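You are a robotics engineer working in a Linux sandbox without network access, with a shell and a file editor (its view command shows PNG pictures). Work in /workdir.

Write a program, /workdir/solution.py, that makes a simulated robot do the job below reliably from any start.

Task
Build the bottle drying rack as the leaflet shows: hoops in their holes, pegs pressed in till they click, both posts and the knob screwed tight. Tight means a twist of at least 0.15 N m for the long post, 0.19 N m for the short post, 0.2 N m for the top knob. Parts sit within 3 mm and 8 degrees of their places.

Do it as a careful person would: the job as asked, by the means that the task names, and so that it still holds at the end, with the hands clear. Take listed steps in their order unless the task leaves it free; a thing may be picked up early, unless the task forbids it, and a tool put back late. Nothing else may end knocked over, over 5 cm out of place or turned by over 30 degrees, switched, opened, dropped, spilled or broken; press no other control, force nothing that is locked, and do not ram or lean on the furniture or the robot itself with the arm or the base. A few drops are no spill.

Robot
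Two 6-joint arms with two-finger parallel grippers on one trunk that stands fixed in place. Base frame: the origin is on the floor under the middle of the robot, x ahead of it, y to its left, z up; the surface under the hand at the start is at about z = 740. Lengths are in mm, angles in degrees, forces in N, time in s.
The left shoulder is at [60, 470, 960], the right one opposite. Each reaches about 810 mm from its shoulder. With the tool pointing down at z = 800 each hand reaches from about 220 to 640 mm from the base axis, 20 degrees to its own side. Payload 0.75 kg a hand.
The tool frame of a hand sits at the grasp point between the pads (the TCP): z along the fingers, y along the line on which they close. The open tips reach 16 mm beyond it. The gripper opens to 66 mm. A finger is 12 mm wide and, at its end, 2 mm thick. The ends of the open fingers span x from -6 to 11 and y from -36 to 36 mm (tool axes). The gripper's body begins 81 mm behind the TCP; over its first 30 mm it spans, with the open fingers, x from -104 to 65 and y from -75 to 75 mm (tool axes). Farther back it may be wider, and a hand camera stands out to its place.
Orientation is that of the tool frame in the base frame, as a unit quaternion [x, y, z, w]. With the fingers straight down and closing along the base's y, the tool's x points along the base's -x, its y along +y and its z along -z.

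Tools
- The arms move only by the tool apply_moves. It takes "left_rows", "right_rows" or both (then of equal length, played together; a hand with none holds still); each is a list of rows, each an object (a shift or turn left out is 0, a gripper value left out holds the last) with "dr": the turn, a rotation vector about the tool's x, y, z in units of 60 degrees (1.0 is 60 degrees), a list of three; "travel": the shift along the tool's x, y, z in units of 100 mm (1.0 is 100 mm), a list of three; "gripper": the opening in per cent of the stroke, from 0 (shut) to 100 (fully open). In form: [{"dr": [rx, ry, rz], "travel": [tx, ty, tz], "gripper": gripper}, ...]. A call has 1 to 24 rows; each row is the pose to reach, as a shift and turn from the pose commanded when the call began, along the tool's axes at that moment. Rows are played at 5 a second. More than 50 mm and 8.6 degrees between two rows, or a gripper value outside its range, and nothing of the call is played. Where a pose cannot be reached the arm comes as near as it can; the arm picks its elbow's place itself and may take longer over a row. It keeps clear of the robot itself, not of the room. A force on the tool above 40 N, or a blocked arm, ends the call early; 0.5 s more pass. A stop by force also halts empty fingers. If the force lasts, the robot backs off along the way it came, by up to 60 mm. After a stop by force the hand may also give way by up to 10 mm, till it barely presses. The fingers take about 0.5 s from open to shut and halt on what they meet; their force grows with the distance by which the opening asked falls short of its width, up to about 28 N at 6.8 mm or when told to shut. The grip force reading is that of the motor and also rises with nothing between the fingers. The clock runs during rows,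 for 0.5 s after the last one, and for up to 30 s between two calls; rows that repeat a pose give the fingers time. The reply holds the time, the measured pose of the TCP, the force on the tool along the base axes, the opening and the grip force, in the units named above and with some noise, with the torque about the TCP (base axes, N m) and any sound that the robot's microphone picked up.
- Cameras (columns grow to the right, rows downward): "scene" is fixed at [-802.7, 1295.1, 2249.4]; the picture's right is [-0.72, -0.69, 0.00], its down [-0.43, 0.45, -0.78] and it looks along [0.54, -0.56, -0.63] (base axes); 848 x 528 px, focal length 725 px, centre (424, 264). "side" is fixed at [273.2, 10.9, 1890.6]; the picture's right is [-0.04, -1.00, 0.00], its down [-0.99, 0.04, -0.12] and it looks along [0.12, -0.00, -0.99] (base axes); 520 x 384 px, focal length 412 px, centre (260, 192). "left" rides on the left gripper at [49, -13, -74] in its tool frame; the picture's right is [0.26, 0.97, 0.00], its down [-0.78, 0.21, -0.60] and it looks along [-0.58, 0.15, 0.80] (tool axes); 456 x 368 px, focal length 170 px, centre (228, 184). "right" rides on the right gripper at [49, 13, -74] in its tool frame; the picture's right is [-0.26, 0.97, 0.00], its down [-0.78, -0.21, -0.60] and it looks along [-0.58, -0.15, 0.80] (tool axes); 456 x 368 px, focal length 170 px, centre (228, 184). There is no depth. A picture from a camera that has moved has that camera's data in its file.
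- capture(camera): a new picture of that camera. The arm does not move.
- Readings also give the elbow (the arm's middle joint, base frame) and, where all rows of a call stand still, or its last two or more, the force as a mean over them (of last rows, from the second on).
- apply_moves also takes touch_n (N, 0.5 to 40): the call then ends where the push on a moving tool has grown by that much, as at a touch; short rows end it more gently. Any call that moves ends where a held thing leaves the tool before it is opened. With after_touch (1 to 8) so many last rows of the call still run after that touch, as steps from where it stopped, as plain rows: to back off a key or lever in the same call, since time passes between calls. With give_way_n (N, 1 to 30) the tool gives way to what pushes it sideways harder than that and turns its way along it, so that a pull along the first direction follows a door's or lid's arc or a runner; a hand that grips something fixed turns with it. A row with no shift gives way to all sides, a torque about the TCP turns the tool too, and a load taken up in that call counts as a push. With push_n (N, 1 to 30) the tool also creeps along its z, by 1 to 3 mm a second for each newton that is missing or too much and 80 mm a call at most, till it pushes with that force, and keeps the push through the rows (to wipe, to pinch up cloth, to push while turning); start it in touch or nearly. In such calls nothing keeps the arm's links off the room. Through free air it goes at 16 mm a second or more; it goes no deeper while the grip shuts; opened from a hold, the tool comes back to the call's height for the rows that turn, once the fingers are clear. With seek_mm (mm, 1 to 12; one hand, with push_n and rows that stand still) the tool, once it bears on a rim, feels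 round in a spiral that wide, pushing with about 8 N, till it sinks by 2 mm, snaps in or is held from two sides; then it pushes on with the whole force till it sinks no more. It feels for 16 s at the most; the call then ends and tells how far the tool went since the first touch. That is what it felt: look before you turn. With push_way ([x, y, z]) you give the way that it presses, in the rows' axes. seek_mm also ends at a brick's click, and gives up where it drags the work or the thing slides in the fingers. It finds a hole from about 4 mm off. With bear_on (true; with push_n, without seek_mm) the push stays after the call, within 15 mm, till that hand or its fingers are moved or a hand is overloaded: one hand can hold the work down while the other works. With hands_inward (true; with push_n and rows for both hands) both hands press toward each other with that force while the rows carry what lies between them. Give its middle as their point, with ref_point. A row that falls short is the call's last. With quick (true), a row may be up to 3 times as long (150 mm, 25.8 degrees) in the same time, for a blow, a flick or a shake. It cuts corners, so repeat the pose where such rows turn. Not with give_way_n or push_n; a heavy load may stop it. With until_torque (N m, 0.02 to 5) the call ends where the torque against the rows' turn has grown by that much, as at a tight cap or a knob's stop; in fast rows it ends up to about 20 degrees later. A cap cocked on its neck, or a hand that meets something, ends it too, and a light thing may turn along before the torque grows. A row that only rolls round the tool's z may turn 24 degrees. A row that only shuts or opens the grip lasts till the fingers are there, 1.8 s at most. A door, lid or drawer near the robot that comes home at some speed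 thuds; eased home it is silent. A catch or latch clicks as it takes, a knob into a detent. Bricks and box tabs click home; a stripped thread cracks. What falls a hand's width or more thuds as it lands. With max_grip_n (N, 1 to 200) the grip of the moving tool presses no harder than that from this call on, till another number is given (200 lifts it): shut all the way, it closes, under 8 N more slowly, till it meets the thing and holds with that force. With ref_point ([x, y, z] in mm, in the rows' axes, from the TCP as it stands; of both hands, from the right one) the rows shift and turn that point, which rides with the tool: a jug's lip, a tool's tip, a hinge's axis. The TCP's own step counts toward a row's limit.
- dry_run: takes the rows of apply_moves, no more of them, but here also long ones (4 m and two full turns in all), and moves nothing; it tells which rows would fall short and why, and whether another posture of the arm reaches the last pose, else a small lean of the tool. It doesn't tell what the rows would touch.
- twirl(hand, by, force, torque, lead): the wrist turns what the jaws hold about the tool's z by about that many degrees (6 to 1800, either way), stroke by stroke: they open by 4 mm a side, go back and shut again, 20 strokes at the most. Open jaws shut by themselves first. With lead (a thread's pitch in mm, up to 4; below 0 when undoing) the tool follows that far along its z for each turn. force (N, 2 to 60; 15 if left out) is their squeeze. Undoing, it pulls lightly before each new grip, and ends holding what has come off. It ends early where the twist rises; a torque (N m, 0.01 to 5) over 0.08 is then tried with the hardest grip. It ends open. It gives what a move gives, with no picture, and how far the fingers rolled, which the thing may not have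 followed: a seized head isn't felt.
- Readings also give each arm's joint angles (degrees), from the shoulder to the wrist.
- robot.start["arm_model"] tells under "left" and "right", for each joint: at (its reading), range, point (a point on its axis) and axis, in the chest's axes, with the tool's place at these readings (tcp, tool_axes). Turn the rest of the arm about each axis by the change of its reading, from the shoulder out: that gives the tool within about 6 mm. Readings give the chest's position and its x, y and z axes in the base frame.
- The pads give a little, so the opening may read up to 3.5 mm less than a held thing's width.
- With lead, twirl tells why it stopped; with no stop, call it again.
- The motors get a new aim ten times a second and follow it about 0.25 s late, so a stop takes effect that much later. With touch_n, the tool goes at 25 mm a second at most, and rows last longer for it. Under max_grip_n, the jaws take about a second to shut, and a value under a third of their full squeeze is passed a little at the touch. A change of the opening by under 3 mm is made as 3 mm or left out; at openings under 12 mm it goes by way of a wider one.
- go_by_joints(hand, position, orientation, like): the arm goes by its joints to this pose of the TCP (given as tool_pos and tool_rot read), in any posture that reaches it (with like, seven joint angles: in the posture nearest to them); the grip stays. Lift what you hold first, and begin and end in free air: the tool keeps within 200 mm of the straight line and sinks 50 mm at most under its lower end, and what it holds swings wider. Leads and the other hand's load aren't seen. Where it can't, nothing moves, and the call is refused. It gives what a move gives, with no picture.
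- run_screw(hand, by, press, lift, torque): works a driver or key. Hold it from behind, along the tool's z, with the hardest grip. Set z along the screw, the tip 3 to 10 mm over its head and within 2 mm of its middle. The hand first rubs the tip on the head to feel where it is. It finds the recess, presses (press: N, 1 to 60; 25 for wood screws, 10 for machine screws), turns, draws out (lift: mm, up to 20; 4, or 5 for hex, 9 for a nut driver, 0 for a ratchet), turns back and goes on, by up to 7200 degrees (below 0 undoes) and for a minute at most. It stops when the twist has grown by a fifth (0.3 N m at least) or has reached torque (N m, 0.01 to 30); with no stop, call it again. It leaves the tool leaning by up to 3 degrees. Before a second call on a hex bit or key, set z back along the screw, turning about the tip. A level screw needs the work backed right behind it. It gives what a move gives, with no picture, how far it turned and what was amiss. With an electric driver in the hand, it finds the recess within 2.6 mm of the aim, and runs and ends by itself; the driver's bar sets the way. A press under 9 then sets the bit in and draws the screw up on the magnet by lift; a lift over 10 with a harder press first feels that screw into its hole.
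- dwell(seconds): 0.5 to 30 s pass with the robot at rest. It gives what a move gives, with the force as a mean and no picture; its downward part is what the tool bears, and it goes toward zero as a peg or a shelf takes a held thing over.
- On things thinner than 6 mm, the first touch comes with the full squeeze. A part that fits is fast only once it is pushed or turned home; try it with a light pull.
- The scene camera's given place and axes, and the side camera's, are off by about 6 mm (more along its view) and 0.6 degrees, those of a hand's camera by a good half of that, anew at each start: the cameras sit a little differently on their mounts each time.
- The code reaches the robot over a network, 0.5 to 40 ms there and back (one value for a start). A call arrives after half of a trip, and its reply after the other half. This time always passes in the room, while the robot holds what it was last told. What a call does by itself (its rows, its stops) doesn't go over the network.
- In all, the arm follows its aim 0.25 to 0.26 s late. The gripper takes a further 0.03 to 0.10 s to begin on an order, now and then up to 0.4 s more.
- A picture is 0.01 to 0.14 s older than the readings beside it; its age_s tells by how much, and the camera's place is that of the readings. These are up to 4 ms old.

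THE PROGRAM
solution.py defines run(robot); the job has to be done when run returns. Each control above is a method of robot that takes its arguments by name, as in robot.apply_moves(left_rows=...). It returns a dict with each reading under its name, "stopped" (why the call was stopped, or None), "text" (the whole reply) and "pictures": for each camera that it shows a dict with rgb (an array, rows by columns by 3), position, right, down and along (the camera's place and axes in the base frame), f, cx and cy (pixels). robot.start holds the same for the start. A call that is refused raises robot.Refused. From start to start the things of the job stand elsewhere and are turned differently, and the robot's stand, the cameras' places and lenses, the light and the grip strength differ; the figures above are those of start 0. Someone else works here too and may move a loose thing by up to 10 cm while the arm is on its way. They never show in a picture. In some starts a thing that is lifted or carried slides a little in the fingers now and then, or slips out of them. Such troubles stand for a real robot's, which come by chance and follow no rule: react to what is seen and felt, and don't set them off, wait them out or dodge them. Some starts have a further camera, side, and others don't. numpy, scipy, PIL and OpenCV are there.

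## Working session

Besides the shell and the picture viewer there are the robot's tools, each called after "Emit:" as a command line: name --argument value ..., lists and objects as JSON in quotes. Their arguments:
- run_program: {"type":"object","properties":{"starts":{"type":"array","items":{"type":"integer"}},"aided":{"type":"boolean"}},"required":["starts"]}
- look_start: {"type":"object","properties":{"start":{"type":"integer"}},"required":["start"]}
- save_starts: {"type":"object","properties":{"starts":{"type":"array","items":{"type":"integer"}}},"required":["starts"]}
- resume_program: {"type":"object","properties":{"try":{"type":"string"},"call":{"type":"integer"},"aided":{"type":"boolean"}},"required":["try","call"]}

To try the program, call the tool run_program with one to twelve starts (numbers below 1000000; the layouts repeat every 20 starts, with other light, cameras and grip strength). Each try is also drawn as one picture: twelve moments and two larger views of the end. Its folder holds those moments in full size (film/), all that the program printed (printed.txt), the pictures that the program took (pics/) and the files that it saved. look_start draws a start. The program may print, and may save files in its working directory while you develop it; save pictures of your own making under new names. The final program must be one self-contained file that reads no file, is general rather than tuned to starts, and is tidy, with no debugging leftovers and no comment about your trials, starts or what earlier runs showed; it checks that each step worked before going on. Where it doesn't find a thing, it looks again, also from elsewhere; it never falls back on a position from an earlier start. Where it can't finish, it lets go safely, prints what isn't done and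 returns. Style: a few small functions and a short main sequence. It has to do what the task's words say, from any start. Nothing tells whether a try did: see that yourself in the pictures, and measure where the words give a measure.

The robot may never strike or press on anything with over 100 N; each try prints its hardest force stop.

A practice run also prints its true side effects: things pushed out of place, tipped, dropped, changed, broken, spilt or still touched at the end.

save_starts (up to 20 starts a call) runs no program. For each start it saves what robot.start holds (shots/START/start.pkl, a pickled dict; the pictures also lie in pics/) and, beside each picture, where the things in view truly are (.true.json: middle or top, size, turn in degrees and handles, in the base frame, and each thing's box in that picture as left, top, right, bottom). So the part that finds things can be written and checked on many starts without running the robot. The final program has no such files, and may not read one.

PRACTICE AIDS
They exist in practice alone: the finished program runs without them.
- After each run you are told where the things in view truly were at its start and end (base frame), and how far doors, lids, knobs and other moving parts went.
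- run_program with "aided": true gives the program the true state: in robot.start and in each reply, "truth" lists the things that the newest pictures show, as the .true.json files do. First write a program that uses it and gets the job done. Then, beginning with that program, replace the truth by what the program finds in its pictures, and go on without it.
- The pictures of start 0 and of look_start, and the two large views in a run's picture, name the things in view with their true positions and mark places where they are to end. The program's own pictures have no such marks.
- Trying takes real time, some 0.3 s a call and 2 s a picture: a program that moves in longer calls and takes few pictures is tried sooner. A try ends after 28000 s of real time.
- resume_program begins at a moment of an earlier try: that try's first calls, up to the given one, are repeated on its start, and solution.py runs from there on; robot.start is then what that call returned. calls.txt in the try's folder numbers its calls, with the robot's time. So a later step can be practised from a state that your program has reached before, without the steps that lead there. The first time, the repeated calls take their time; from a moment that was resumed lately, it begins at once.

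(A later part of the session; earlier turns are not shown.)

```bash
cd /workdir && cat src/35_search.py src/40_arm.py src/45_calibration.py src/50_world.py src/60_handling.py
```

```text
GRID = 3.0


def probes(shape):
    """Points that should show the shape's colours, with their weights."""
    found = []
    for points, colour in shape:
        middle = (points.min(0) + points.max(0)) / 2
        if colour in FLAT:
            for spot in block(*[np.linspace(-1, 1, 4)] * 2, [0]):
                edge, rim = middle * (1, 1, 0) + spot * (points - middle).max(0), np.trunc(spot)
                found.append((edge - 10 * rim + (0, 0, middle[2]), colour, 0.5))
                found += [(edge + 10 * rim, "wood", 0.3)] * int(rim.any())
        elif colour != "steel":
            axis = np.linalg.svd(points - middle, full_matrices=False)[2][0]
            count = int(((points - middle) @ axis).max() / 12)
            found += [(middle + axis * 10 * i, colour, 1.0) for i in range(-count, count + 1)]
    return found


def layer(views, colour, height, xs, ys, slack):
    """Seen from above: how well each place at that height has the colour, in all views."""
    places = np.stack(np.broadcast_arrays(xs[None], ys[:, None], height), axis=2)
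    total, count = 0.02, 0.1
    for picture, free in views:
        seen = carry(inv(picture.pose), places)
        pixels = picture.pixels(seen)
        inside = (abs(pixels - picture.centre) < picture.centre).all(2) & (seen[..., 2] > 40)
        weight = inside * sample(free, pixels) * ramp(norm(seen, axis=2), 900, 300)
        total, count = total + weight * sample(picture.tint(colour), pixels), count + weight
    wide = 2 * int(slack / GRID) + 1
    view = (total / count).astype(np.float32)
    if colour in ("grey", "orange"):
        view = cv2.morphologyEx(view, cv2.MORPH_TOPHAT, np.ones((17, 17)))
    return cv2.GaussianBlur(cv2.dilate(view, np.ones((wide, wide))), (0, 0), 0.7 + slack / GRID / 2)


def search(pictures, shape, stance, yaws, area, known=(), slack=0.0, count=3):
    """The poses in the area (x, x, y, y) at which the shape's colours fit best, best first.

    Where known things of a like colour cover the pictures, these do not count.
    """
    alike = {"paper", *(colour for _, colour in shape), *(["white"] if shape[0][1] in ("grey", "paper") else [])}
    known = [Thing(t.name, [piece for piece in t.shape if piece[1] in alike], t.pose) for t in known]
    views = [(picture, np.float32(paint(picture, known)[0] < 0)) for picture in pictures]
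    marks = [(carry(stance, point), colour, weight) for point, colour, weight in probes(shape)]
    border = int(max(norm(mark[0][:2]) for mark in marks) / GRID) + 2
    xs, ys = (np.arange(low - border * GRID, high + border * GRID, GRID) for low, high in (area[:2], area[2:]))
    rows, columns = len(ys) - 2 * border, len(xs) - 2 * border
    layers, scores = {}, np.zeros((len(yaws), rows, columns), np.float32)
    for point, colour, weight in marks:
        key = colour, 4 * round(point[2] / 4)
        if key not in layers:
            layers[key] = layer(views, *key, xs, ys, slack)
        for score, yaw in zip(scores, yaws):
            x, y = np.round(carry(turn(z=yaw), point)[:2] / GRID).astype(int) + border
            score += weight * layers[key][y:y + rows, x:x + columns]
    best, found = scores.max(0) / sum(mark[2] for mark in marks), []
    for _ in range(count):
        y, x = np.unravel_index(best.argmax(), best.shape)
        pose = shift(xs[x + border], ys[y + border]) @ turn(z=yaws[scores[:, y, x].argmax()]) @ stance
        found.append((float(best[y, x]), pose))
        cv2.circle(best, (int(x), int(y)), 8, -1, -1)
    return found


# ------------------------------------------------------------------ arms

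UPPER_ARM, FOREARM, HAND = 305.9, 300.0, 199.7
JOINT_RANGE = np.array([(-170, 170), (-88, 78), (24, 160), (-150, 150), (12, 122), (-170, 170)])
JOINT_FRICTION = np.array([0.36, 0.72, 0.45, 0.06, 0.16, 0.32])
MOUNTS = {"left": (48.5, -13, -73.5, -31.15, -24.0, 72.42),
          "right": (48.5, 13, -73.5, -25.68, -33.35, 100.82)}
STROKE = 66.0


class Arm:
    """One arm. Poses given to it and read from it are true ones, once it is calibrated."""

    def __init__(self, robot, name):
        self.robot, self.name = robot, name
        self.side = 1 if name == "left" else -1
        self.shoulder = np.add(robot.start["chest position"], robot.start["arm_model"][name]["point"][1])
        self.offsets = np.zeros(6)
        self.mount = to_pose(MOUNTS[name])
        self.lead, self.cast = np.zeros(6), 0.0
        self.drift = np.eye(4)  # what the last picture added to the calibration
        self.held = self.grasp = None
        self.home = shift(300, 440 * self.side, 1030) @ downward(0)
        self.read(robot.start)

    def forward(self, joints):
        waist, shoulder, elbow, twist, pitch, roll = joints
        return (shift(*self.shoulder) @ turn(z=waist) @ turn(y=shoulder) @ shift(z=UPPER_ARM)
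                @ turn(y=elbow) @ shift(z=FOREARM) @ turn(z=twist) @ turn(y=pitch)
                @ shift(z=HAND) @ turn(z=roll))

    def inverse(self, pose):
        wrist = pose[:3, 3] - HAND * pose[:3, 2] - self.shoulder
        bend = (wrist @ wrist - UPPER_ARM ** 2 - FOREARM ** 2) / (2 * UPPER_ARM * FOREARM)
        elbow = np.arccos(np.clip(bend, -1, 1))
        shoulder = (np.arctan2(norm(wrist[:2]), wrist[2])
                    - np.arctan2(FOREARM * np.sin(elbow), UPPER_ARM + FOREARM * np.cos(elbow)))
        arm = [bearing(wrist), np.degrees(shoulder), np.degrees(elbow)]
        hand = (turn(z=arm[0]) @ turn(y=arm[1] + arm[2]))[:3, :3].T @ pose[:3, :3]
        return np.r_[arm, bearing(hand[:, 2]), lean(hand), bearing(hand[2] * [-1, 1, 0])]

    def posture(self, pose):
        """The joint readings at which the hand is truly in a pose."""
        return self.inverse(inv(self.drift) @ pose) - self.offsets

    def true_pose(self, joints):
        return self.drift @ self.forward(joints + self.offsets)

    @property
    def pose(self):
        return self.true_pose(self.joints)

    def camera(self, joints):
        return self.forward(joints + self.offsets) @ self.mount

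    def reaches(self, pose, margin=0.0):
        joints = self.posture(pose)
        return bool(((joints > JOINT_RANGE[:, 0] + margin) & (joints < JOINT_RANGE[:, 1] - margin)).all())

    def heading(self, point):
        return bearing(np.subtract(point[:2], self.shoulder[:2]))

    def read(self, reply):
        pose = shift(*reply[self.name + "_tool_pos"])
        pose[:3, :3] = Rotation.from_quat(reply[self.name + "_tool_rot"]).as_matrix()
        self.joints = self.inverse(pose)
        self.opening = reply[self.name + "_opening"]
        self.force = np.array(reply[self.name + "_contact_force"])
        self.reply = reply

    def call(self, control, **arguments):
        try:
            self.read(getattr(self.robot, control)(**arguments))
        except self.robot.Refused as reason:
            raise Trouble(f"the {self.name} arm refused {control}: {reason}")
        return self.reply

    def move(self, rows, **options):
        return self.call("apply_moves", **{self.name + "_rows": rows}, **options)

    @staticmethod
    def sag(joints):
        """How far the command has to lead each joint to bear the arm's weight."""
        upper, fore = np.sin(np.radians([joints[1], joints[1] + joints[2]]))
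        return np.array([0, -0.85 * upper - 0.58 * fore, -0.65 * fore, 0, 0, 0])

    def play(self, poses, gripper=None, **options):
        """Goes through the poses in one call, leading each joint by its sag and friction."""
        joints, lead = self.joints, self.lead
        origin, rows = inv(self.forward(joints + self.sag(joints) + lead)), []
        for pose in poses:
            target = self.posture(pose)
            moving = abs(target - joints) > 0.06
            lead = np.where(moving, np.sign(target - joints) * JOINT_FRICTION, lead)
            joints = np.where(moving, target, joints)
            step = to_six(origin @ self.forward(joints + self.sag(joints) + lead))
            rows.append({"travel": (step[:3] / 100).tolist(), "dr": (step[3:] / 60).tolist()})
        if gripper is not None:
            rows[0]["gripper"] = 100 * gripper / STROKE
        reply = self.move(rows, **options)
        self.lead = np.clip(lead + joints - self.joints, -JOINT_FRICTION, JOINT_FRICTION)
        return reply["stopped"]

    def follow(self, poses, gripper=None, **options):
        """Goes through any number of poses; returns why it was stopped, if it was."""
        for first in range(0, len(poses), 24):
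            stopped = self.play(poses[first:first + 24], gripper, **options)
            if stopped:
                return stopped
        return None

    def run(self, poses, gripper=None):
        """Goes through poses in free air and eases to a halt."""
        poses = [self.pose, *poses]
        poses[-1:] = [between(poses[-2], poses[-1], share) for share in (.65, .93, 1)]
        stopped = self.follow(poses[1:], gripper)
        if stopped:
            raise Trouble(f"the {self.name} arm was stopped on its way: {stopped}")

    def glide(self, goal, pace=30.0, gripper=None):
        self.run(line(self.pose, goal, pace), gripper)

    def grip(self, opening, **options):
        return self.move([{"gripper": 100 * opening / STROKE}] * 2, **options)

    def look(self):
        return Picture(self.robot.capture(camera=self.name)["pictures"][self.name], self)


# ------------------------------------------------------------------ calibration

def view_pose(arm, target, height, roll=0.0, tilt=0.0):
    """A pose that high over the target, from which the camera sees it clear of the fingers."""
    for tilt in np.arange(tilt, 50, 5):
        distance = height / np.cos(np.radians(tilt))
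        pose = shift(*target) @ downward(arm.heading(target), tilt, roll) @ shift(distance / 12, 0, -distance)
        if arm.reaches(pose, margin=10):
            return pose
    raise Trouble(f"the {arm.name} arm cannot look at {np.round(target)}")


def sight_fingers(arm, pictures):
    """Finds the camera's place on the hand from the fingers, which all pictures share."""
    blend = Picture({**pictures[0].data, "rgb": np.mean([picture.rgb for picture in pictures], axis=0)}, arm)
    blend.pose, blend.blind = arm.mount, np.zeros_like(blend.blind)
    pieces = [(piece, "black") for piece in finger_pieces(pictures[0].opening)]
    tips, roots = Thing("tips", pieces[:2], np.eye(4)), Thing("roots", pieces[2:], np.eye(4))
    quality = fit([blend], [tips, roots], {}, [tips], (16, 12, 8, 5, 3, 2, 2), (4, 4, 8, .5, .5, .5))
    if quality[tips][0] < 0.6:
        raise Trouble(f"the {arm.name} camera does not show the fingers")
    arm.mount = blend.pose
    return blend, np.concatenate([piece for piece, _ in tips.shape])


def sight_base(picture, base):
    """Finds the base in one picture and poses the camera to agree. Returns where it seems to be."""
    for _, pose in search([picture], base.shape, shift(z=TABLE), np.arange(0, 360, 4),
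                          (250, 720, -300, 300), slack=6, count=2):
        seen, trial = Thing(base.name, base.shape, pose), copy.copy(picture)
        share, length = fit([trial], [seen], {}, [seen], (12, 10, 8, 5, 3, 2, 2), (20, 20, 20, 4, 4, 4))[seen]
        if share > 0.7 and length > 180:
            base.pose = pose if base.pose is None else base.pose
            picture.pose = base.pose @ inv(pose) @ trial.pose
            return pose[:3, 3]
    return None


def gather_views(arm, base):
    """Pictures of the base from all sorts of postures."""
    views, target = [], None
    guesses = itertools.cycle([(450, 30), (520, 60), (400, -40), (500, -80)])
    postures = [(300, 0, 0), (210, 60, 0), (280, 100, 10), (200, 15, 30), (210, -50, 0), (280, -90, 0)]
    for height, roll, tilt in postures * 2:
        if target is None:
            height, (x, y) = 300, next(guesses) * np.array([1, arm.side])
        else:
            x, y = min(target[0], 520), target[1]
        arm.glide(view_pose(arm, (x, y, TABLE), height, -arm.side * roll, tilt))
        picture = arm.look()
        seen = sight_base(picture, base)
        if seen is not None:
            views.append(picture)
            target = seen
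        if len(views) == len(postures):
            break
    if len(views) < 4:
        raise Trouble(f"the {arm.name} camera does not find the rack base")
    return views


def solve_offsets(views, fingers, scene):
    """Fits the joints' offsets and the cameras' mounts to views that agree with the scene."""
    marks = np.array([carry(thing.pose, points.mean(0)) for thing in scene for points, _ in thing.shape[:13]])
    sightings = []
    for view in views:
        seen = carry(inv(view.pose), marks)
        near = (abs(view.pixels(seen) - view.centre) < view.centre).all(1) & (norm(seen, axis=1) < 650)
        sightings.append((view, marks[near], view.pixels(seen[near])))

    def misses(guess):
        move = shift(*guess[:2]) @ turn(z=guess[2])
        found = [guess[:3] / 100]
        for (arm, (blend, tips)), own in zip(fingers.items(), guess[3:].reshape(-1, 12)):
            arm.offsets, arm.mount = own[:6], blend.pose @ to_pose(own[6:])
            found += [own / np.repeat([3, 3, 3, 0.6], 3),
                      blend.pixels(carry(inv(arm.mount), tips)) - blend.project(tips)]
        for view, points, pixels in sightings:
            found.append(view.pixels(carry(inv(view.arm.camera(view.joints)) @ move, points)) - pixels)
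        return np.concatenate([part.ravel() for part in found])

    best = least_squares(misses, np.zeros(3 + 12 * len(fingers)), loss="soft_l1", f_scale=0.7).x
    quality = np.median(abs(misses(best)))
    for thing in scene:
        thing.pose = shift(*best[:2]) @ turn(z=best[2]) @ thing.pose
    return quality


# ------------------------------------------------------------------ what is on the table

class Part(Thing):
    """A part of the rack. Its origin is at its foot, its seat is its pose on the base."""

    def __init__(self, name, shape, period, width, hold, rest):
        super().__init__(name, shape)
        self.period = period  # it looks the same after such a turn about its axis
        self.width = width    # its thickness between the fingers
        self.hold = hold      # the TCP's height over its foot when it is held upright
        self.rest = rest      # its axis' height when it lies on its side
        self.seat = None

    @property
    def middle(self):
        return np.array([0, 0, self.shape[0][0][:, 2].mean() if self.period == 90 else self.hold * 0.6])


class Bench:
    """The arms and all that is known of the table."""

    def __init__(self, robot):
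        self.left, self.right = Arm(robot, "left"), Arm(robot, "right")
        self.base, self.leaflet = Thing("rack base", base_shape()), Thing("leaflet", leaflet_shape())
        self.mat, self.insert = Thing("mat", tray_shape(*MAT_HALF)), Thing("insert", tray_shape(*INSERT_HALF))
        self.hoops = [Part("hoop", hoop_shape(), 180, 11, HOOP_BAR + 6, 5) for _ in HOOP_SLOTS]
        self.pegs = {colour: [Part(f"{colour} peg", peg_shape(colour), 10, 12, length - 10, 8) for _ in range(3)]
                     for colour, length in PEG_LENGTH.items()}
        self.posts = [Part(name, post_shape(name), 10, 26, top - 6, 13) for name, top in POST_BODY.items()]
        self.crowns = [Part(f"{colour} crown", crown_shape(colour), 90, 31, 18.5, None) for colour in CROWN_ARM]
        self.knob = Part("top knob", knob_shape(), 10, 31, 24, 16)
        self.area = None

    @property
    def parts(self):
        return [*self.hoops, *self.pegs["orange"], *self.pegs["green"], *self.crowns, self.knob, *self.posts]

    def arm_for(self, part):
        return self.right if part in (*self.posts, *self.crowns, self.knob) else self.left

    def half(self, arm):
        """The part of the table that an arm searches, as (x, x, y, y)."""
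        near, _, right, left = self.area
        return (near, 780, -100, left) if arm is self.left else (near, 780, right, 100)

    def scene(self, *without):
        """All things that have been found, with those on the base or in a hand put in place."""
        for part in self.parts:
            if part.seat is not None:
                part.pose = self.base.pose @ part.seat
        for arm in (self.left, self.right):
            if arm.held:
                arm.held.pose = arm.pose @ inv(arm.grasp)
        things = [self.base, self.leaflet, self.mat, self.insert, *self.parts]
        return [thing for thing in things if thing.pose is not None and thing not in without]

    def ground(self, point):
        """The height of the surface at a point."""
        for thing, half, top in ((self.base, BASE_HALF, FLOOR), (self.mat, MAT_HALF, 5), (self.insert, INSERT_HALF, 5)):
            if thing.pose is not None and (abs(carry(inv(thing.pose), point)[:2]) < half).all():
                return TABLE + top
        return TABLE

    def obstacles(self, *without, over=TABLE):
        points = np.concatenate([carry(thing.pose, thing.skin) for thing in self.scene(*without)])
        return cKDTree(points[points[:, 2] > over + 5], balanced_tree=False)


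def gap(obstacles, poses, points, enough=20.0):
    """How near these points of the tool frame come to the obstacles in any of the poses."""
    moved = np.concatenate([carry(pose, points) for pose in poses])
    moved = moved[moved[:, 2] < obstacles.maxes[2] + enough]
    return obstacles.query(moved, distance_upper_bound=enough)[0].min(initial=enough)


def stances(part, floor):
    """The ways a part may stand or lie, each with the turns to try and its look-alikes."""
    yield shift(z=floor), np.arange(0, part.period, 10 if part.period == 10 else 6), [np.eye(4)]
    if part.rest:
        middle = part.middle[2]
        ends = [np.eye(4), shift(z=2 * middle) @ turn(y=180)]
        yield shift(-middle, 0, floor + part.rest) @ turn(y=90), np.arange(0, 360, 8), ends


def locate(bench, part, pictures, area):
    """Searches the pictures for a part, standing or lying. Returns whether it is there."""
    scene, best, part.pose = bench.scene(part), (0.0, None), None
    for stance, yaws, variants in stances(part, TABLE + 3):
        for score, pose in search(pictures, part.shape, stance, yaws, area, scene):
            for variant in variants if score > 0.35 else ():
                part.pose = shift(z=bench.ground(carry(pose, part.middle)) - TABLE - 3) @ pose @ variant
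                trials = [copy.copy(picture) for picture in pictures]
                share, length = fit(trials, scene + [part], about(part, RESTING), (), (6, 5, 4, 3, 2, 2))[part]
                best = max(best, (share * ramp(length, 20, 60) * score ** 0.5, part.pose), key=lambda b: b[0])
        if best[0] > 0.7:
            break
    part.quality = best[0]
    part.pose = best[1] if best[0] > 0.5 else None
    return part.pose is not None


def table_area(pictures):
    """The table top's extent as (x, x, y, y)."""
    xs, ys = np.arange(120, 800, 4.0), np.arange(-800, 800, 4.0)
    wood = layer([(picture, np.float32(~picture.blind)) for picture in pictures], "wood", TABLE, xs, ys, 0)
    wood = cv2.morphologyEx(np.uint8(wood > 0.8), cv2.MORPH_OPEN, np.ones((3, 3)))
    _, _, boxes, _ = cv2.connectedComponentsWithStats(wood)
    x, y, wide, long, _ = max(boxes[1:], key=lambda box: box[4])
    return xs[x], xs[x + wide - 1], ys[y], ys[y + long - 1]


def place_fixtures(bench, pictures):
    """Finds the leaflet and the two trays, and the tray's tint in each camera."""
    foot = [(block((0, 100), (-210, 210), (0, 1)), "paper")]
    bench.leaflet.pose = search(pictures, foot, shift(z=TABLE), np.arange(-40, 40, 2), (520, 820, -300, 300),
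                                [bench.base])[0][1]
    for arm, tray, area in ((bench.left, bench.insert, (300, 600, 120, 540)),
                            (bench.right, bench.mat, (300, 600, -580, -200))):
        own = [picture for picture in pictures if picture.arm is arm]
        tray.pose = search(own, tray.shape, shift(z=TABLE), np.arange(0, 180, 3), area, [bench.base])[0][1]
        fit(own, bench.scene(), about(tray, ON_TABLE), [bench.base], (8, 5, 3))
        inside = [picture.blueness()[paint(picture, [tray])[0] == 0] for picture in own]
        arm.cast = float(np.median(np.concatenate(inside)))


def survey(bench):
    """Calibrates both arms on the base and finds everything on the table."""
    sweeps = {bench.right: [(430, -520, 280, -90), (560, -430, 260, -40), (380, -330, 240, 0),
                            (560, -230, 260, -20), (400, -150, 260, 60), (580, -60, 260, 0)],
              bench.left: [(420, 400, 290, 60), (450, 280, 290, 0), (430, 200, 290, -50)]}
    views, pictures, fingers = [], [], {}
    for arm in sweeps:
        arm.glide(arm.home, gripper=STROKE)
    for arm, sweep in sweeps.items():
        own = gather_views(arm, bench.base)
        views += own
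        for x, y, height, roll in sweep[::-1]:
            arm.glide(view_pose(arm, (x, y, TABLE), height, roll))
            own.append(arm.look())
        arm.glide(arm.home)
        fingers[arm] = sight_fingers(arm, own)
        pictures += own
    if solve_offsets(views, fingers, [bench.base]) > 0.5:
        raise Trouble("the views of the base do not agree")
    for picture in pictures:
        picture.place()
    bench.area = table_area(pictures)
    place_fixtures(bench, pictures)
    for part in bench.parts:
        arm = bench.arm_for(part)
        locate(bench, part, [picture for picture in pictures if picture.arm is arm], bench.half(arm))


# ------------------------------------------------------------------ moving among things

IN_HAND = (3, .5, 3, 1, 4, 1)


def load_skin(arm, opening):
    """The surface of the hand and of what it holds, in the tool frame."""
    held = [carry(inv(arm.grasp), arm.held.skin)] if arm.held else []
    return np.concatenate([hand_skin(opening), *held])


def swing(arm, start, goal):
    """Poses on the way from start to goal by the joints."""
    first, last = arm.posture(start), arm.posture(goal)
    for count in itertools.count(1):
        poses = [arm.true_pose(joints) for joints in np.linspace(first, last, count + 1)]
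        steps = np.array([to_six(inv(a) @ b) for a, b in zip(poses, poses[1:])])
        if norm(steps[:, :3], axis=1).max() < 32 and norm(steps[:, 3:], axis=1).max() < 6.8:
            return poses[1:]


def raised(arm, pose, height):
    """The pose lifted to a height, and drawn in as far as the arm needs."""
    for pull in range(0, 200, 10):
        inward = carry(turn(z=arm.heading(pose[:3, 3])), (-pull, 0, max(height - pose[2, 3], 0)))
        if arm.reaches(shift(*inward) @ pose, margin=2):
            return shift(*inward) @ pose
    return pose


def travel(bench, arm, goal, gripper=None):
    """Goes to a pose over the lowest way that keeps clear of everything."""
    obstacles, points = bench.obstacles(arm.held), load_skin(arm, max(arm.opening, gripper or 0))[::2]
    start, ways = arm.pose, []
    wanted = min(14, 0.8 * gap(obstacles, [start, goal], points))
    for height in range(int(min(start[2, 3], goal[2, 3])), 1160, 25):
        first, last = raised(arm, start, height), raised(arm, goal, height)
        poses = line(start, first, 25)[:-1] + [first] + swing(arm, first, last) + line(last, goal, 25)
        lowest = min(carry(pose, points)[:, 2].min() for pose in poses[1:-1])
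        ways.append((min(gap(obstacles, poses, points), lowest - TABLE), poses))
        if ways[-1][0] >= wanted:
            break
    room, poses = max(ways, key=lambda way: way[0])
    if room < min(4, wanted):
        raise Trouble(f"the {arm.name} arm finds no clear way")
    arm.run(poses, gripper)


def park(bench, arm):
    if norm(arm.pose[:3, 3] - arm.home[:3, 3]) > 30:
        travel(bench, arm, arm.home)


def glance(bench, arm, thing=None, reaches=(6, 4, 3, 2, 2), earlier=()):
    """Measures a thing, and what the hand holds, in a new picture. Returns it and the matches."""
    arm.drift = np.eye(4)
    picture, scene = arm.look(), bench.scene()
    loose = about(thing, ON_TABLE if thing is bench.base else RESTING) if thing else {}
    if arm.held:
        loose[arm.held] = (arm.pose, IN_HAND)
    matches = fit([*earlier, picture], scene, loose, (), reaches)
    arm.drift = picture.pose @ inv(arm.camera(arm.joints))
    if arm.held:
        arm.grasp = inv(arm.held.pose) @ arm.pose
    return picture, matches


def upright_grasp(part, tilt):
    """The hand's pose in the axes of an upright part."""
    offset = 2.5 if part.period == 90 else 0.0
    return shift(z=part.hold) @ downward(90 if part.period == 180 else 0, tilt) @ shift(x=-offset)


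def turned(part, pose):
    """All the poses in which the part looks as it does in this one."""
    return [pose @ turn(z=angle) for angle in range(0, 360, max(part.period, 15))]
```

```bash
cd /workdir && cat dev/build.py dev/hooks.py dev/t_m1.py dev/t_e1.py dev/off.py dev/s1.py dev/o9.py dev/summ.py dev/mont.py; ls runs runs/008*
```

```text
"""build.py [test.py]: joins src/ into solution.py; with a test file, adds the dev hooks and that file."""
import sys,glob
code=''.join(open(f).read() for f in sorted(glob.glob('/workdir/src/*.py')))
open('/workdir/dev/lib.py','w').write(code)
if len(sys.argv)>1:
    code+='\n'+open('/workdir/dev/hooks.py').read()+'\n'+open(sys.argv[1]).read()
open('/workdir/solution.py','w').write(code)
import pickle, time, traceback, sys
np.set_printoptions(precision=1,suppress=True,linewidth=200)
_LOGF=[None]
def log(*a):
    if _LOGF[0] is None: _LOGF[0]=open('log.txt','w')
    print(*a,file=_LOGF[0],flush=True)
class Rec:
    """records calls"""
    def __init__(s,robot): s._r=robot; s.start=robot.start; s.Refused=robot.Refused; s.calls=[('start',{},robot.start)]; s.truth=robot.start.get('truth')
    def __getattr__(s,n):
        def f(**k):
            r=getattr(s._r,n)(**k); s.calls.append((n,k,r))
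            if r.get('truth'): s.truth=r['truth']
            return r
        return f
    def save(s): pickle.dump(s.calls,open('log.pkl','wb'))
np.set_printoptions(precision=1)
def st(a,tag,extra=''):
    r=a.reply; n=a.name; txt=[l for l in r['text'].split('\n') if not l.startswith(('left','right','chest','t:'))]
    log(tag,'t',r['t'],'p',a.pose[:3,3],'F',a.force,'T',r[n+'_torque'],'open',a.opening,r[n+'_gripper_force'],r['stopped'] or '',txt or '',extra)
def best_pose(B,arm,part,pose,grasp,*without):
    obs=B.obstacles(part,*without,over=B.ground(pose[:3,3])); c=[]
    for p in turned(part,pose):
        h=p@grasp
        if arm.reaches(h,5) and arm.reaches(h@shift(z=-40),3): c.append((gap(obs,[h],hand_skin(part.width+14),12)-abs(arm.posture(h)[5])/40-abs(arm.posture(h)[3])/20,p))
    return max(c,key=lambda c:c[0])[1] if c else None
def pick(B,arm,part,grasp):
    part.pose=best_pose(B,arm,part,part.pose,grasp)
    travel(B,arm,part.pose@grasp@shift(z=-70),gripper=min(66,part.width+24))
    p0=part.place.copy(); pic,m=glance(B,arm,part); log(' g1',m,part.place-p0)
    arm.glide(part.pose@grasp@shift(z=-32),pace=10)
    p0=part.place.copy(); pic,m=glance(B,arm,part,earlier=[pic]); log(' g2',m,part.place-p0,part.place)
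    arm.glide(part.pose@grasp,pace=6); st(arm,' at',to_six(inv(part.pose@grasp)@arm.pose))
    arm.look(); g=inv(part.pose)@arm.pose
    arm.grip(0); st(arm,' shut',to_six(inv(part.pose@grasp)@arm.pose))
    arm.held,arm.grasp=part,inv(part.pose)@arm.pose
    arm.glide(shift(z=30)@arm.pose,pace=6); st(arm,' lift'); g=arm.grasp
    pic,m=glance(B,arm); log(' inhand',m,to_six(inv(g)@arm.grasp),to_six(inv(grasp)@arm.grasp))
def over(B,arm,part,seat,depth):
    seat=inv(B.base.pose)@best_pose(B,arm,part,B.base.pose@seat,arm.grasp)
    hand=lambda h:B.base.pose@shift(z=h)@seat@arm.grasp
    travel(B,arm,hand(depth+25))
    for h in (depth+25,depth+6):
        if h<depth+25: arm.glide(hand(h),pace=4)
        b=B.base.place.copy(); g=arm.grasp; pic,m=glance(B,arm,B.base); log(' over',m,B.base.place-b,to_six(inv(g)@arm.grasp),'err',to_six(inv(B.base.pose@seat)@part.pose))
    return seat,hand
def err(B,arm,seat): return to_six(inv(B.base.pose@seat)@arm.pose@inv(arm.grasp))
def release(B,arm,part,seat):
    arm.grip(part.width+14); arm.held=None; part.seat=seat
    arm.glide(arm.pose@shift(z=-45),pace=10); arm.look()
def tr(robot,name):
    return [(t['centre'],t['yaw'],t['tilt']) for t in robot.truth if t['name']==name]
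def run(robot):
    robot=Rec(robot); B=Bench(robot); a=B.left
    try:
        survey(B); log([(p.name,round(p.quality,2)) for p in B.parts])
        for part,slot,force in ((B.pegs['orange'][0],PEG_SLOTS['orange'][1],25),(B.pegs['green'][0],PEG_SLOTS['green'][2],15),(B.hoops[0],HOOP_SLOTS[0],8)):
            log(part)
            pick(B,a,part,upright_grasp(part,10))
            seat,hand=over(B,a,part,shift(*slot,FLOOR),12)
            for h in (9,6,3,0,-3,-6,-10):
                s=a.follow(line(a.pose,hand(h),2)+[hand(h)]); st(a,' down %d'%h,err(B,a,seat))
                if s or (part.period==180 and h==0): break
            way=(a.pose[:3,:3].T@-UP).tolist()
            a.move([{}]*10,push_n=force,push_way=way); st(a,' push',err(B,a,seat)); a.look()
            release(B,a,part,seat); log(tr(robot,'rack base'),[t for t in robot.truth if 'peg' in t['name'] or 'hoop' in t['name'] if t['centre'][1]<200])
    finally: robot.save()
"""offline helpers"""
import sys,pickle,time,glob; sys.path.insert(0,'/workdir/dev')
from lib import *
import lib
np.set_printoptions(precision=1,suppress=True,linewidth=200)
def load(run):
    C=pickle.load(open(glob.glob(f'/workdir/runs/{run}*/log.pkl')[0] if not run.endswith('.pkl') else run,'rb'))
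    class R: start=C[0][2]
    global B; B=lib.B=Bench(R); A={'left':B.left,'right':B.right}; P=[]; truth={}
    for i,(n,k,r) in enumerate(C):
        if 'left_tool_pos' in r:
            for a in A.values(): a.read(r)
        if n=='capture' and k['camera'] in A:
            a=A[k['camera']]; p=Picture(r['pictures'][a.name],a); p.n=i; p.truth=r.get('truth'); P.append(p)
    return C,A,P
def draw(p,scene,k=2,edges=False):
    im=cv2.resize(p.rgb.astype(np.uint8),None,fx=k,fy=k,interpolation=cv2.INTER_CUBIC)
    for (t,c),(pts,pl,nr) in outline(p,scene,set(scene)).items():
        miss,clear=find_edges(p,c,pl,nr,2)
        for q,m,cl in zip(pl,miss,clear):
            cv2.circle(im,tuple(np.round(((q+.5)*k-.5)*16).astype(int)),10,(255,0,255) if cl and abs(m)<1 else (255,0,0),-1,cv2.LINE_AA,4)
    cs,_=cv2.findContours(cv2.resize(p.blind.astype(np.uint8),None,fx=k,fy=k,interpolation=cv2.INTER_NEAREST),cv2.RETR_LIST,cv2.CHAIN_APPROX_NONE)
    cv2.drawContours(im,cs,-1,(0,255,255),1)
    cv2.putText(im,str(getattr(p,'n','')),(3,14),0,.5,(255,255,0),1)
    return im
def show(ims,cols=3,name='a'):
    h=max(i.shape[0] for i in ims); w=max(i.shape[1] for i in ims)
    M=np.zeros((h*((len(ims)+cols-1)//cols),w*min(cols,len(ims)),3),np.uint8)
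    for i,im in enumerate(ims):
        if im.ndim==2: im=np.repeat((np.clip(im,0,1)*255).astype(np.uint8)[...,None],3,2)
        M[(i//cols)*h:(i//cols)*h+im.shape[0],(i%cols)*w:(i%cols)*w+im.shape[1]]=im
    cv2.imwrite(f'/workdir/view/{name}.png',M[...,::-1])
def xyw(pose): return np.r_[pose[:3,3],bearing(pose[:,0]),lean(pose)]
def calibrated(run):
    C,A,P=load(run); base=B.base; views=[]
    for p in P:
        if sum(v.arm is p.arm for v in views)<6 and sight_base(p,base) is not None: views.append(p)
    B.fingers={a:sight_fingers(a,[p for p in views if p.arm is a]) for a in A.values()}
    solve_offsets(views,B.fingers,[base])
    for p in P: p.place()
    return C,A,P,base
def truths(C,name): return [t for t in C[0][2]['truth'] if t['name']==name]
def crop(p,pt,r=40,k=3,im=None):
    u=p.project(np.array(pt,float)); im=p.rgb if im is None else im
    return cv2.resize(cv2.getRectSubPix(im.astype(np.float32),(2*r,2*r),(float(u[0]),float(u[1]))),None,fx=k,fy=k,interpolation=cv2.INTER_CUBIC).clip(0,255).astype(np.uint8)
def visible(p,pt):
    s=carry(inv(p.pose),pt); u=p.pixels(s)
    return s[2]>30 and (abs(u-p.centre)<p.centre-8).all() and not p.blind[int(u[1]),int(u[0])]
import sys,pickle,glob; sys.path.insert(0,'/workdir/dev')
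from lib import *
np.set_printoptions(precision=2,suppress=True,linewidth=200)
C=pickle.load(open(glob.glob(f'/workdir/runs/{sys.argv[1]}*/log.pkl')[0],'rb')); h=sys.argv[2]
class R: start=C[0][2]
a=Arm(R,h); cmd=a.forward(a.joints+a.sag(a.joints)); 
prev=a.joints.copy(); pc=a.inverse(cmd)
for i,(n,k,r) in enumerate(C):
    if n=='apply_moves' and h+'_rows' in k:
        row=k[h+'_rows'][-1]
        cmd=cmd@to_pose(np.r_[np.array(row.get('travel',[0,0,0]))*100,np.array(row.get('dr',[0,0,0]))*60])
        a.read(r); c=a.inverse(cmd)
        if int(sys.argv[3])<=i<int(sys.argv[4]): print(i,len(k[h+'_rows']),'dq',a.joints-prev,'c-q-sag',c-a.joints-a.sag(a.joints), r['stopped'] or '')
        prev=a.joints.copy(); pc=c
from off import *
def report(B,C,P,parts):
    out=''
    for part in parts:
        left=part.name[-3:] in('oop','peg'); a=B.area
        ok=locate(B,part,[p for p in P if (p.arm is B.left)==left],(a[0],780,*((0,650) if left else (a[2],100))))
def errs(B,C):
    tb=truths(C,'rack base')[0]; G=shift(*tb['centre'][:2],740)@turn(z=tb['yaw'])@inv(B.base.pose); out=''
    for part in B.parts[::3][:3]+B.parts[9:]:
        tn={'hoop':'lid hoop','orange peg':'short orange peg','green peg':'long green peg'}.get(part.name,part.name)
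        if part.pose is not None:
            c=carry(G@part.pose,(0,0,39.5 if part.name=='short post' else 0)); d=min(norm(c[:2]-t['centre'][:2]) for t in truths(C,tn))
            out+=' %s %.2f d%.1f z%.1f;'%(part.name[:4],part.quality,d,part.pose[2,3]-740)
    print(out,xyw(B.base.pose)[[0,1,3]]-[*tb['centre'][:2],tb['yaw']])
for s in sys.argv[1:]:
    C,A,P,base=calibrated(f'007_start{s}'); B=lib.B; t0=time.time()
    B.area=table_area(P); place_fixtures(B,P); report(B,C,P,B.parts[:-2]); errs(B,C); print([a.offsets for a in A.values()])
    sc=B.scene(B.leaflet); loose={}
    for t in sc[1:]: loose.update(about(t,(8,8,2,.1,.1,5) if t in B.parts else (8,8,.3,.1,.1,5)))
    fit(P,sc,loose,[base],(5,4,3,2,2),(3,3,3,1,1,1))
    q=solve_offsets(P,B.fingers,sc); print(q,[a.offsets for a in A.values()])
    for p in P: p.place()
    report(B,C,P,B.parts); errs(B,C); print(round(time.time()-t0))
import pickle, json, numpy as np
for i in range(20):
    s=pickle.load(open(f'shots/{i}/start.pkl','rb'))
    th={}
    import glob
    seen=[]
    for f in glob.glob(f'shots/{i}/pics/*.true.json'):
        for t in json.load(open(f))['things']:
            k=(t['name'],tuple(t['centre']))
            if k not in th: th[k]=t
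    print('==',i,list(s['pictures']),s['left_tool_pos'],s['right_tool_pos'],s['chest position'],s['chest axes'][0], s['pictures']['scene']['position'], s['pictures']['scene']['f'],s['pictures']['left']['f'])
    for k in sorted(th):
        t=th[k]
        if 'peg' in t['name'] and 'insert' not in t['name'] or 'hoop' in t['name']:
            continue
        print('   ',t['name'],t['centre'],t['size'],t['yaw'],t['tilt'],t['foot_top_z'])
    print('    n',{n:sum(1 for k in th if k[0]==n) for n in set(k[0] for k in th) if 'peg' in n or 'hoop' in n})
import sys
from PIL import Image, ImageDraw
def mont(files,out,cols=4,scale=1.0,crop=None):
    ims=[Image.open(f).convert('RGB') for f in files]
    if crop: ims=[i.crop(crop) for i in ims]
    w,h=int(ims[0].width*scale),int(ims[0].height*scale)
    M=Image.new('RGB',(w*min(cols,len(ims)),h*((len(ims)+cols-1)//cols)))
    for i,(im,f) in enumerate(zip(ims,files)):
        im=im.resize((w,h),Image.LANCZOS); ImageDraw.Draw(im).text((3,3),f.split('/')[-1],fill=(255,255,0))
        M.paste(im,((i%cols)*w,(i//cols)*h))
    M.save(out)
if __name__=='__main__':
    mont(sys.argv[3:],'/workdir/view/a.png',int(sys.argv[1]),float(sys.argv[2]))
runs:
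002_start17
003_start0
004_start13
004_start4
005_start1
006_start1
007_start0
007_start2
007_start3
007_start4
007_start5
007_start6
007_start7
007_start8
008_start4

runs/008_start4:
calls.txt
film
film.png
log.pkl
log.txt
pics
printed.txt
solution.py
```

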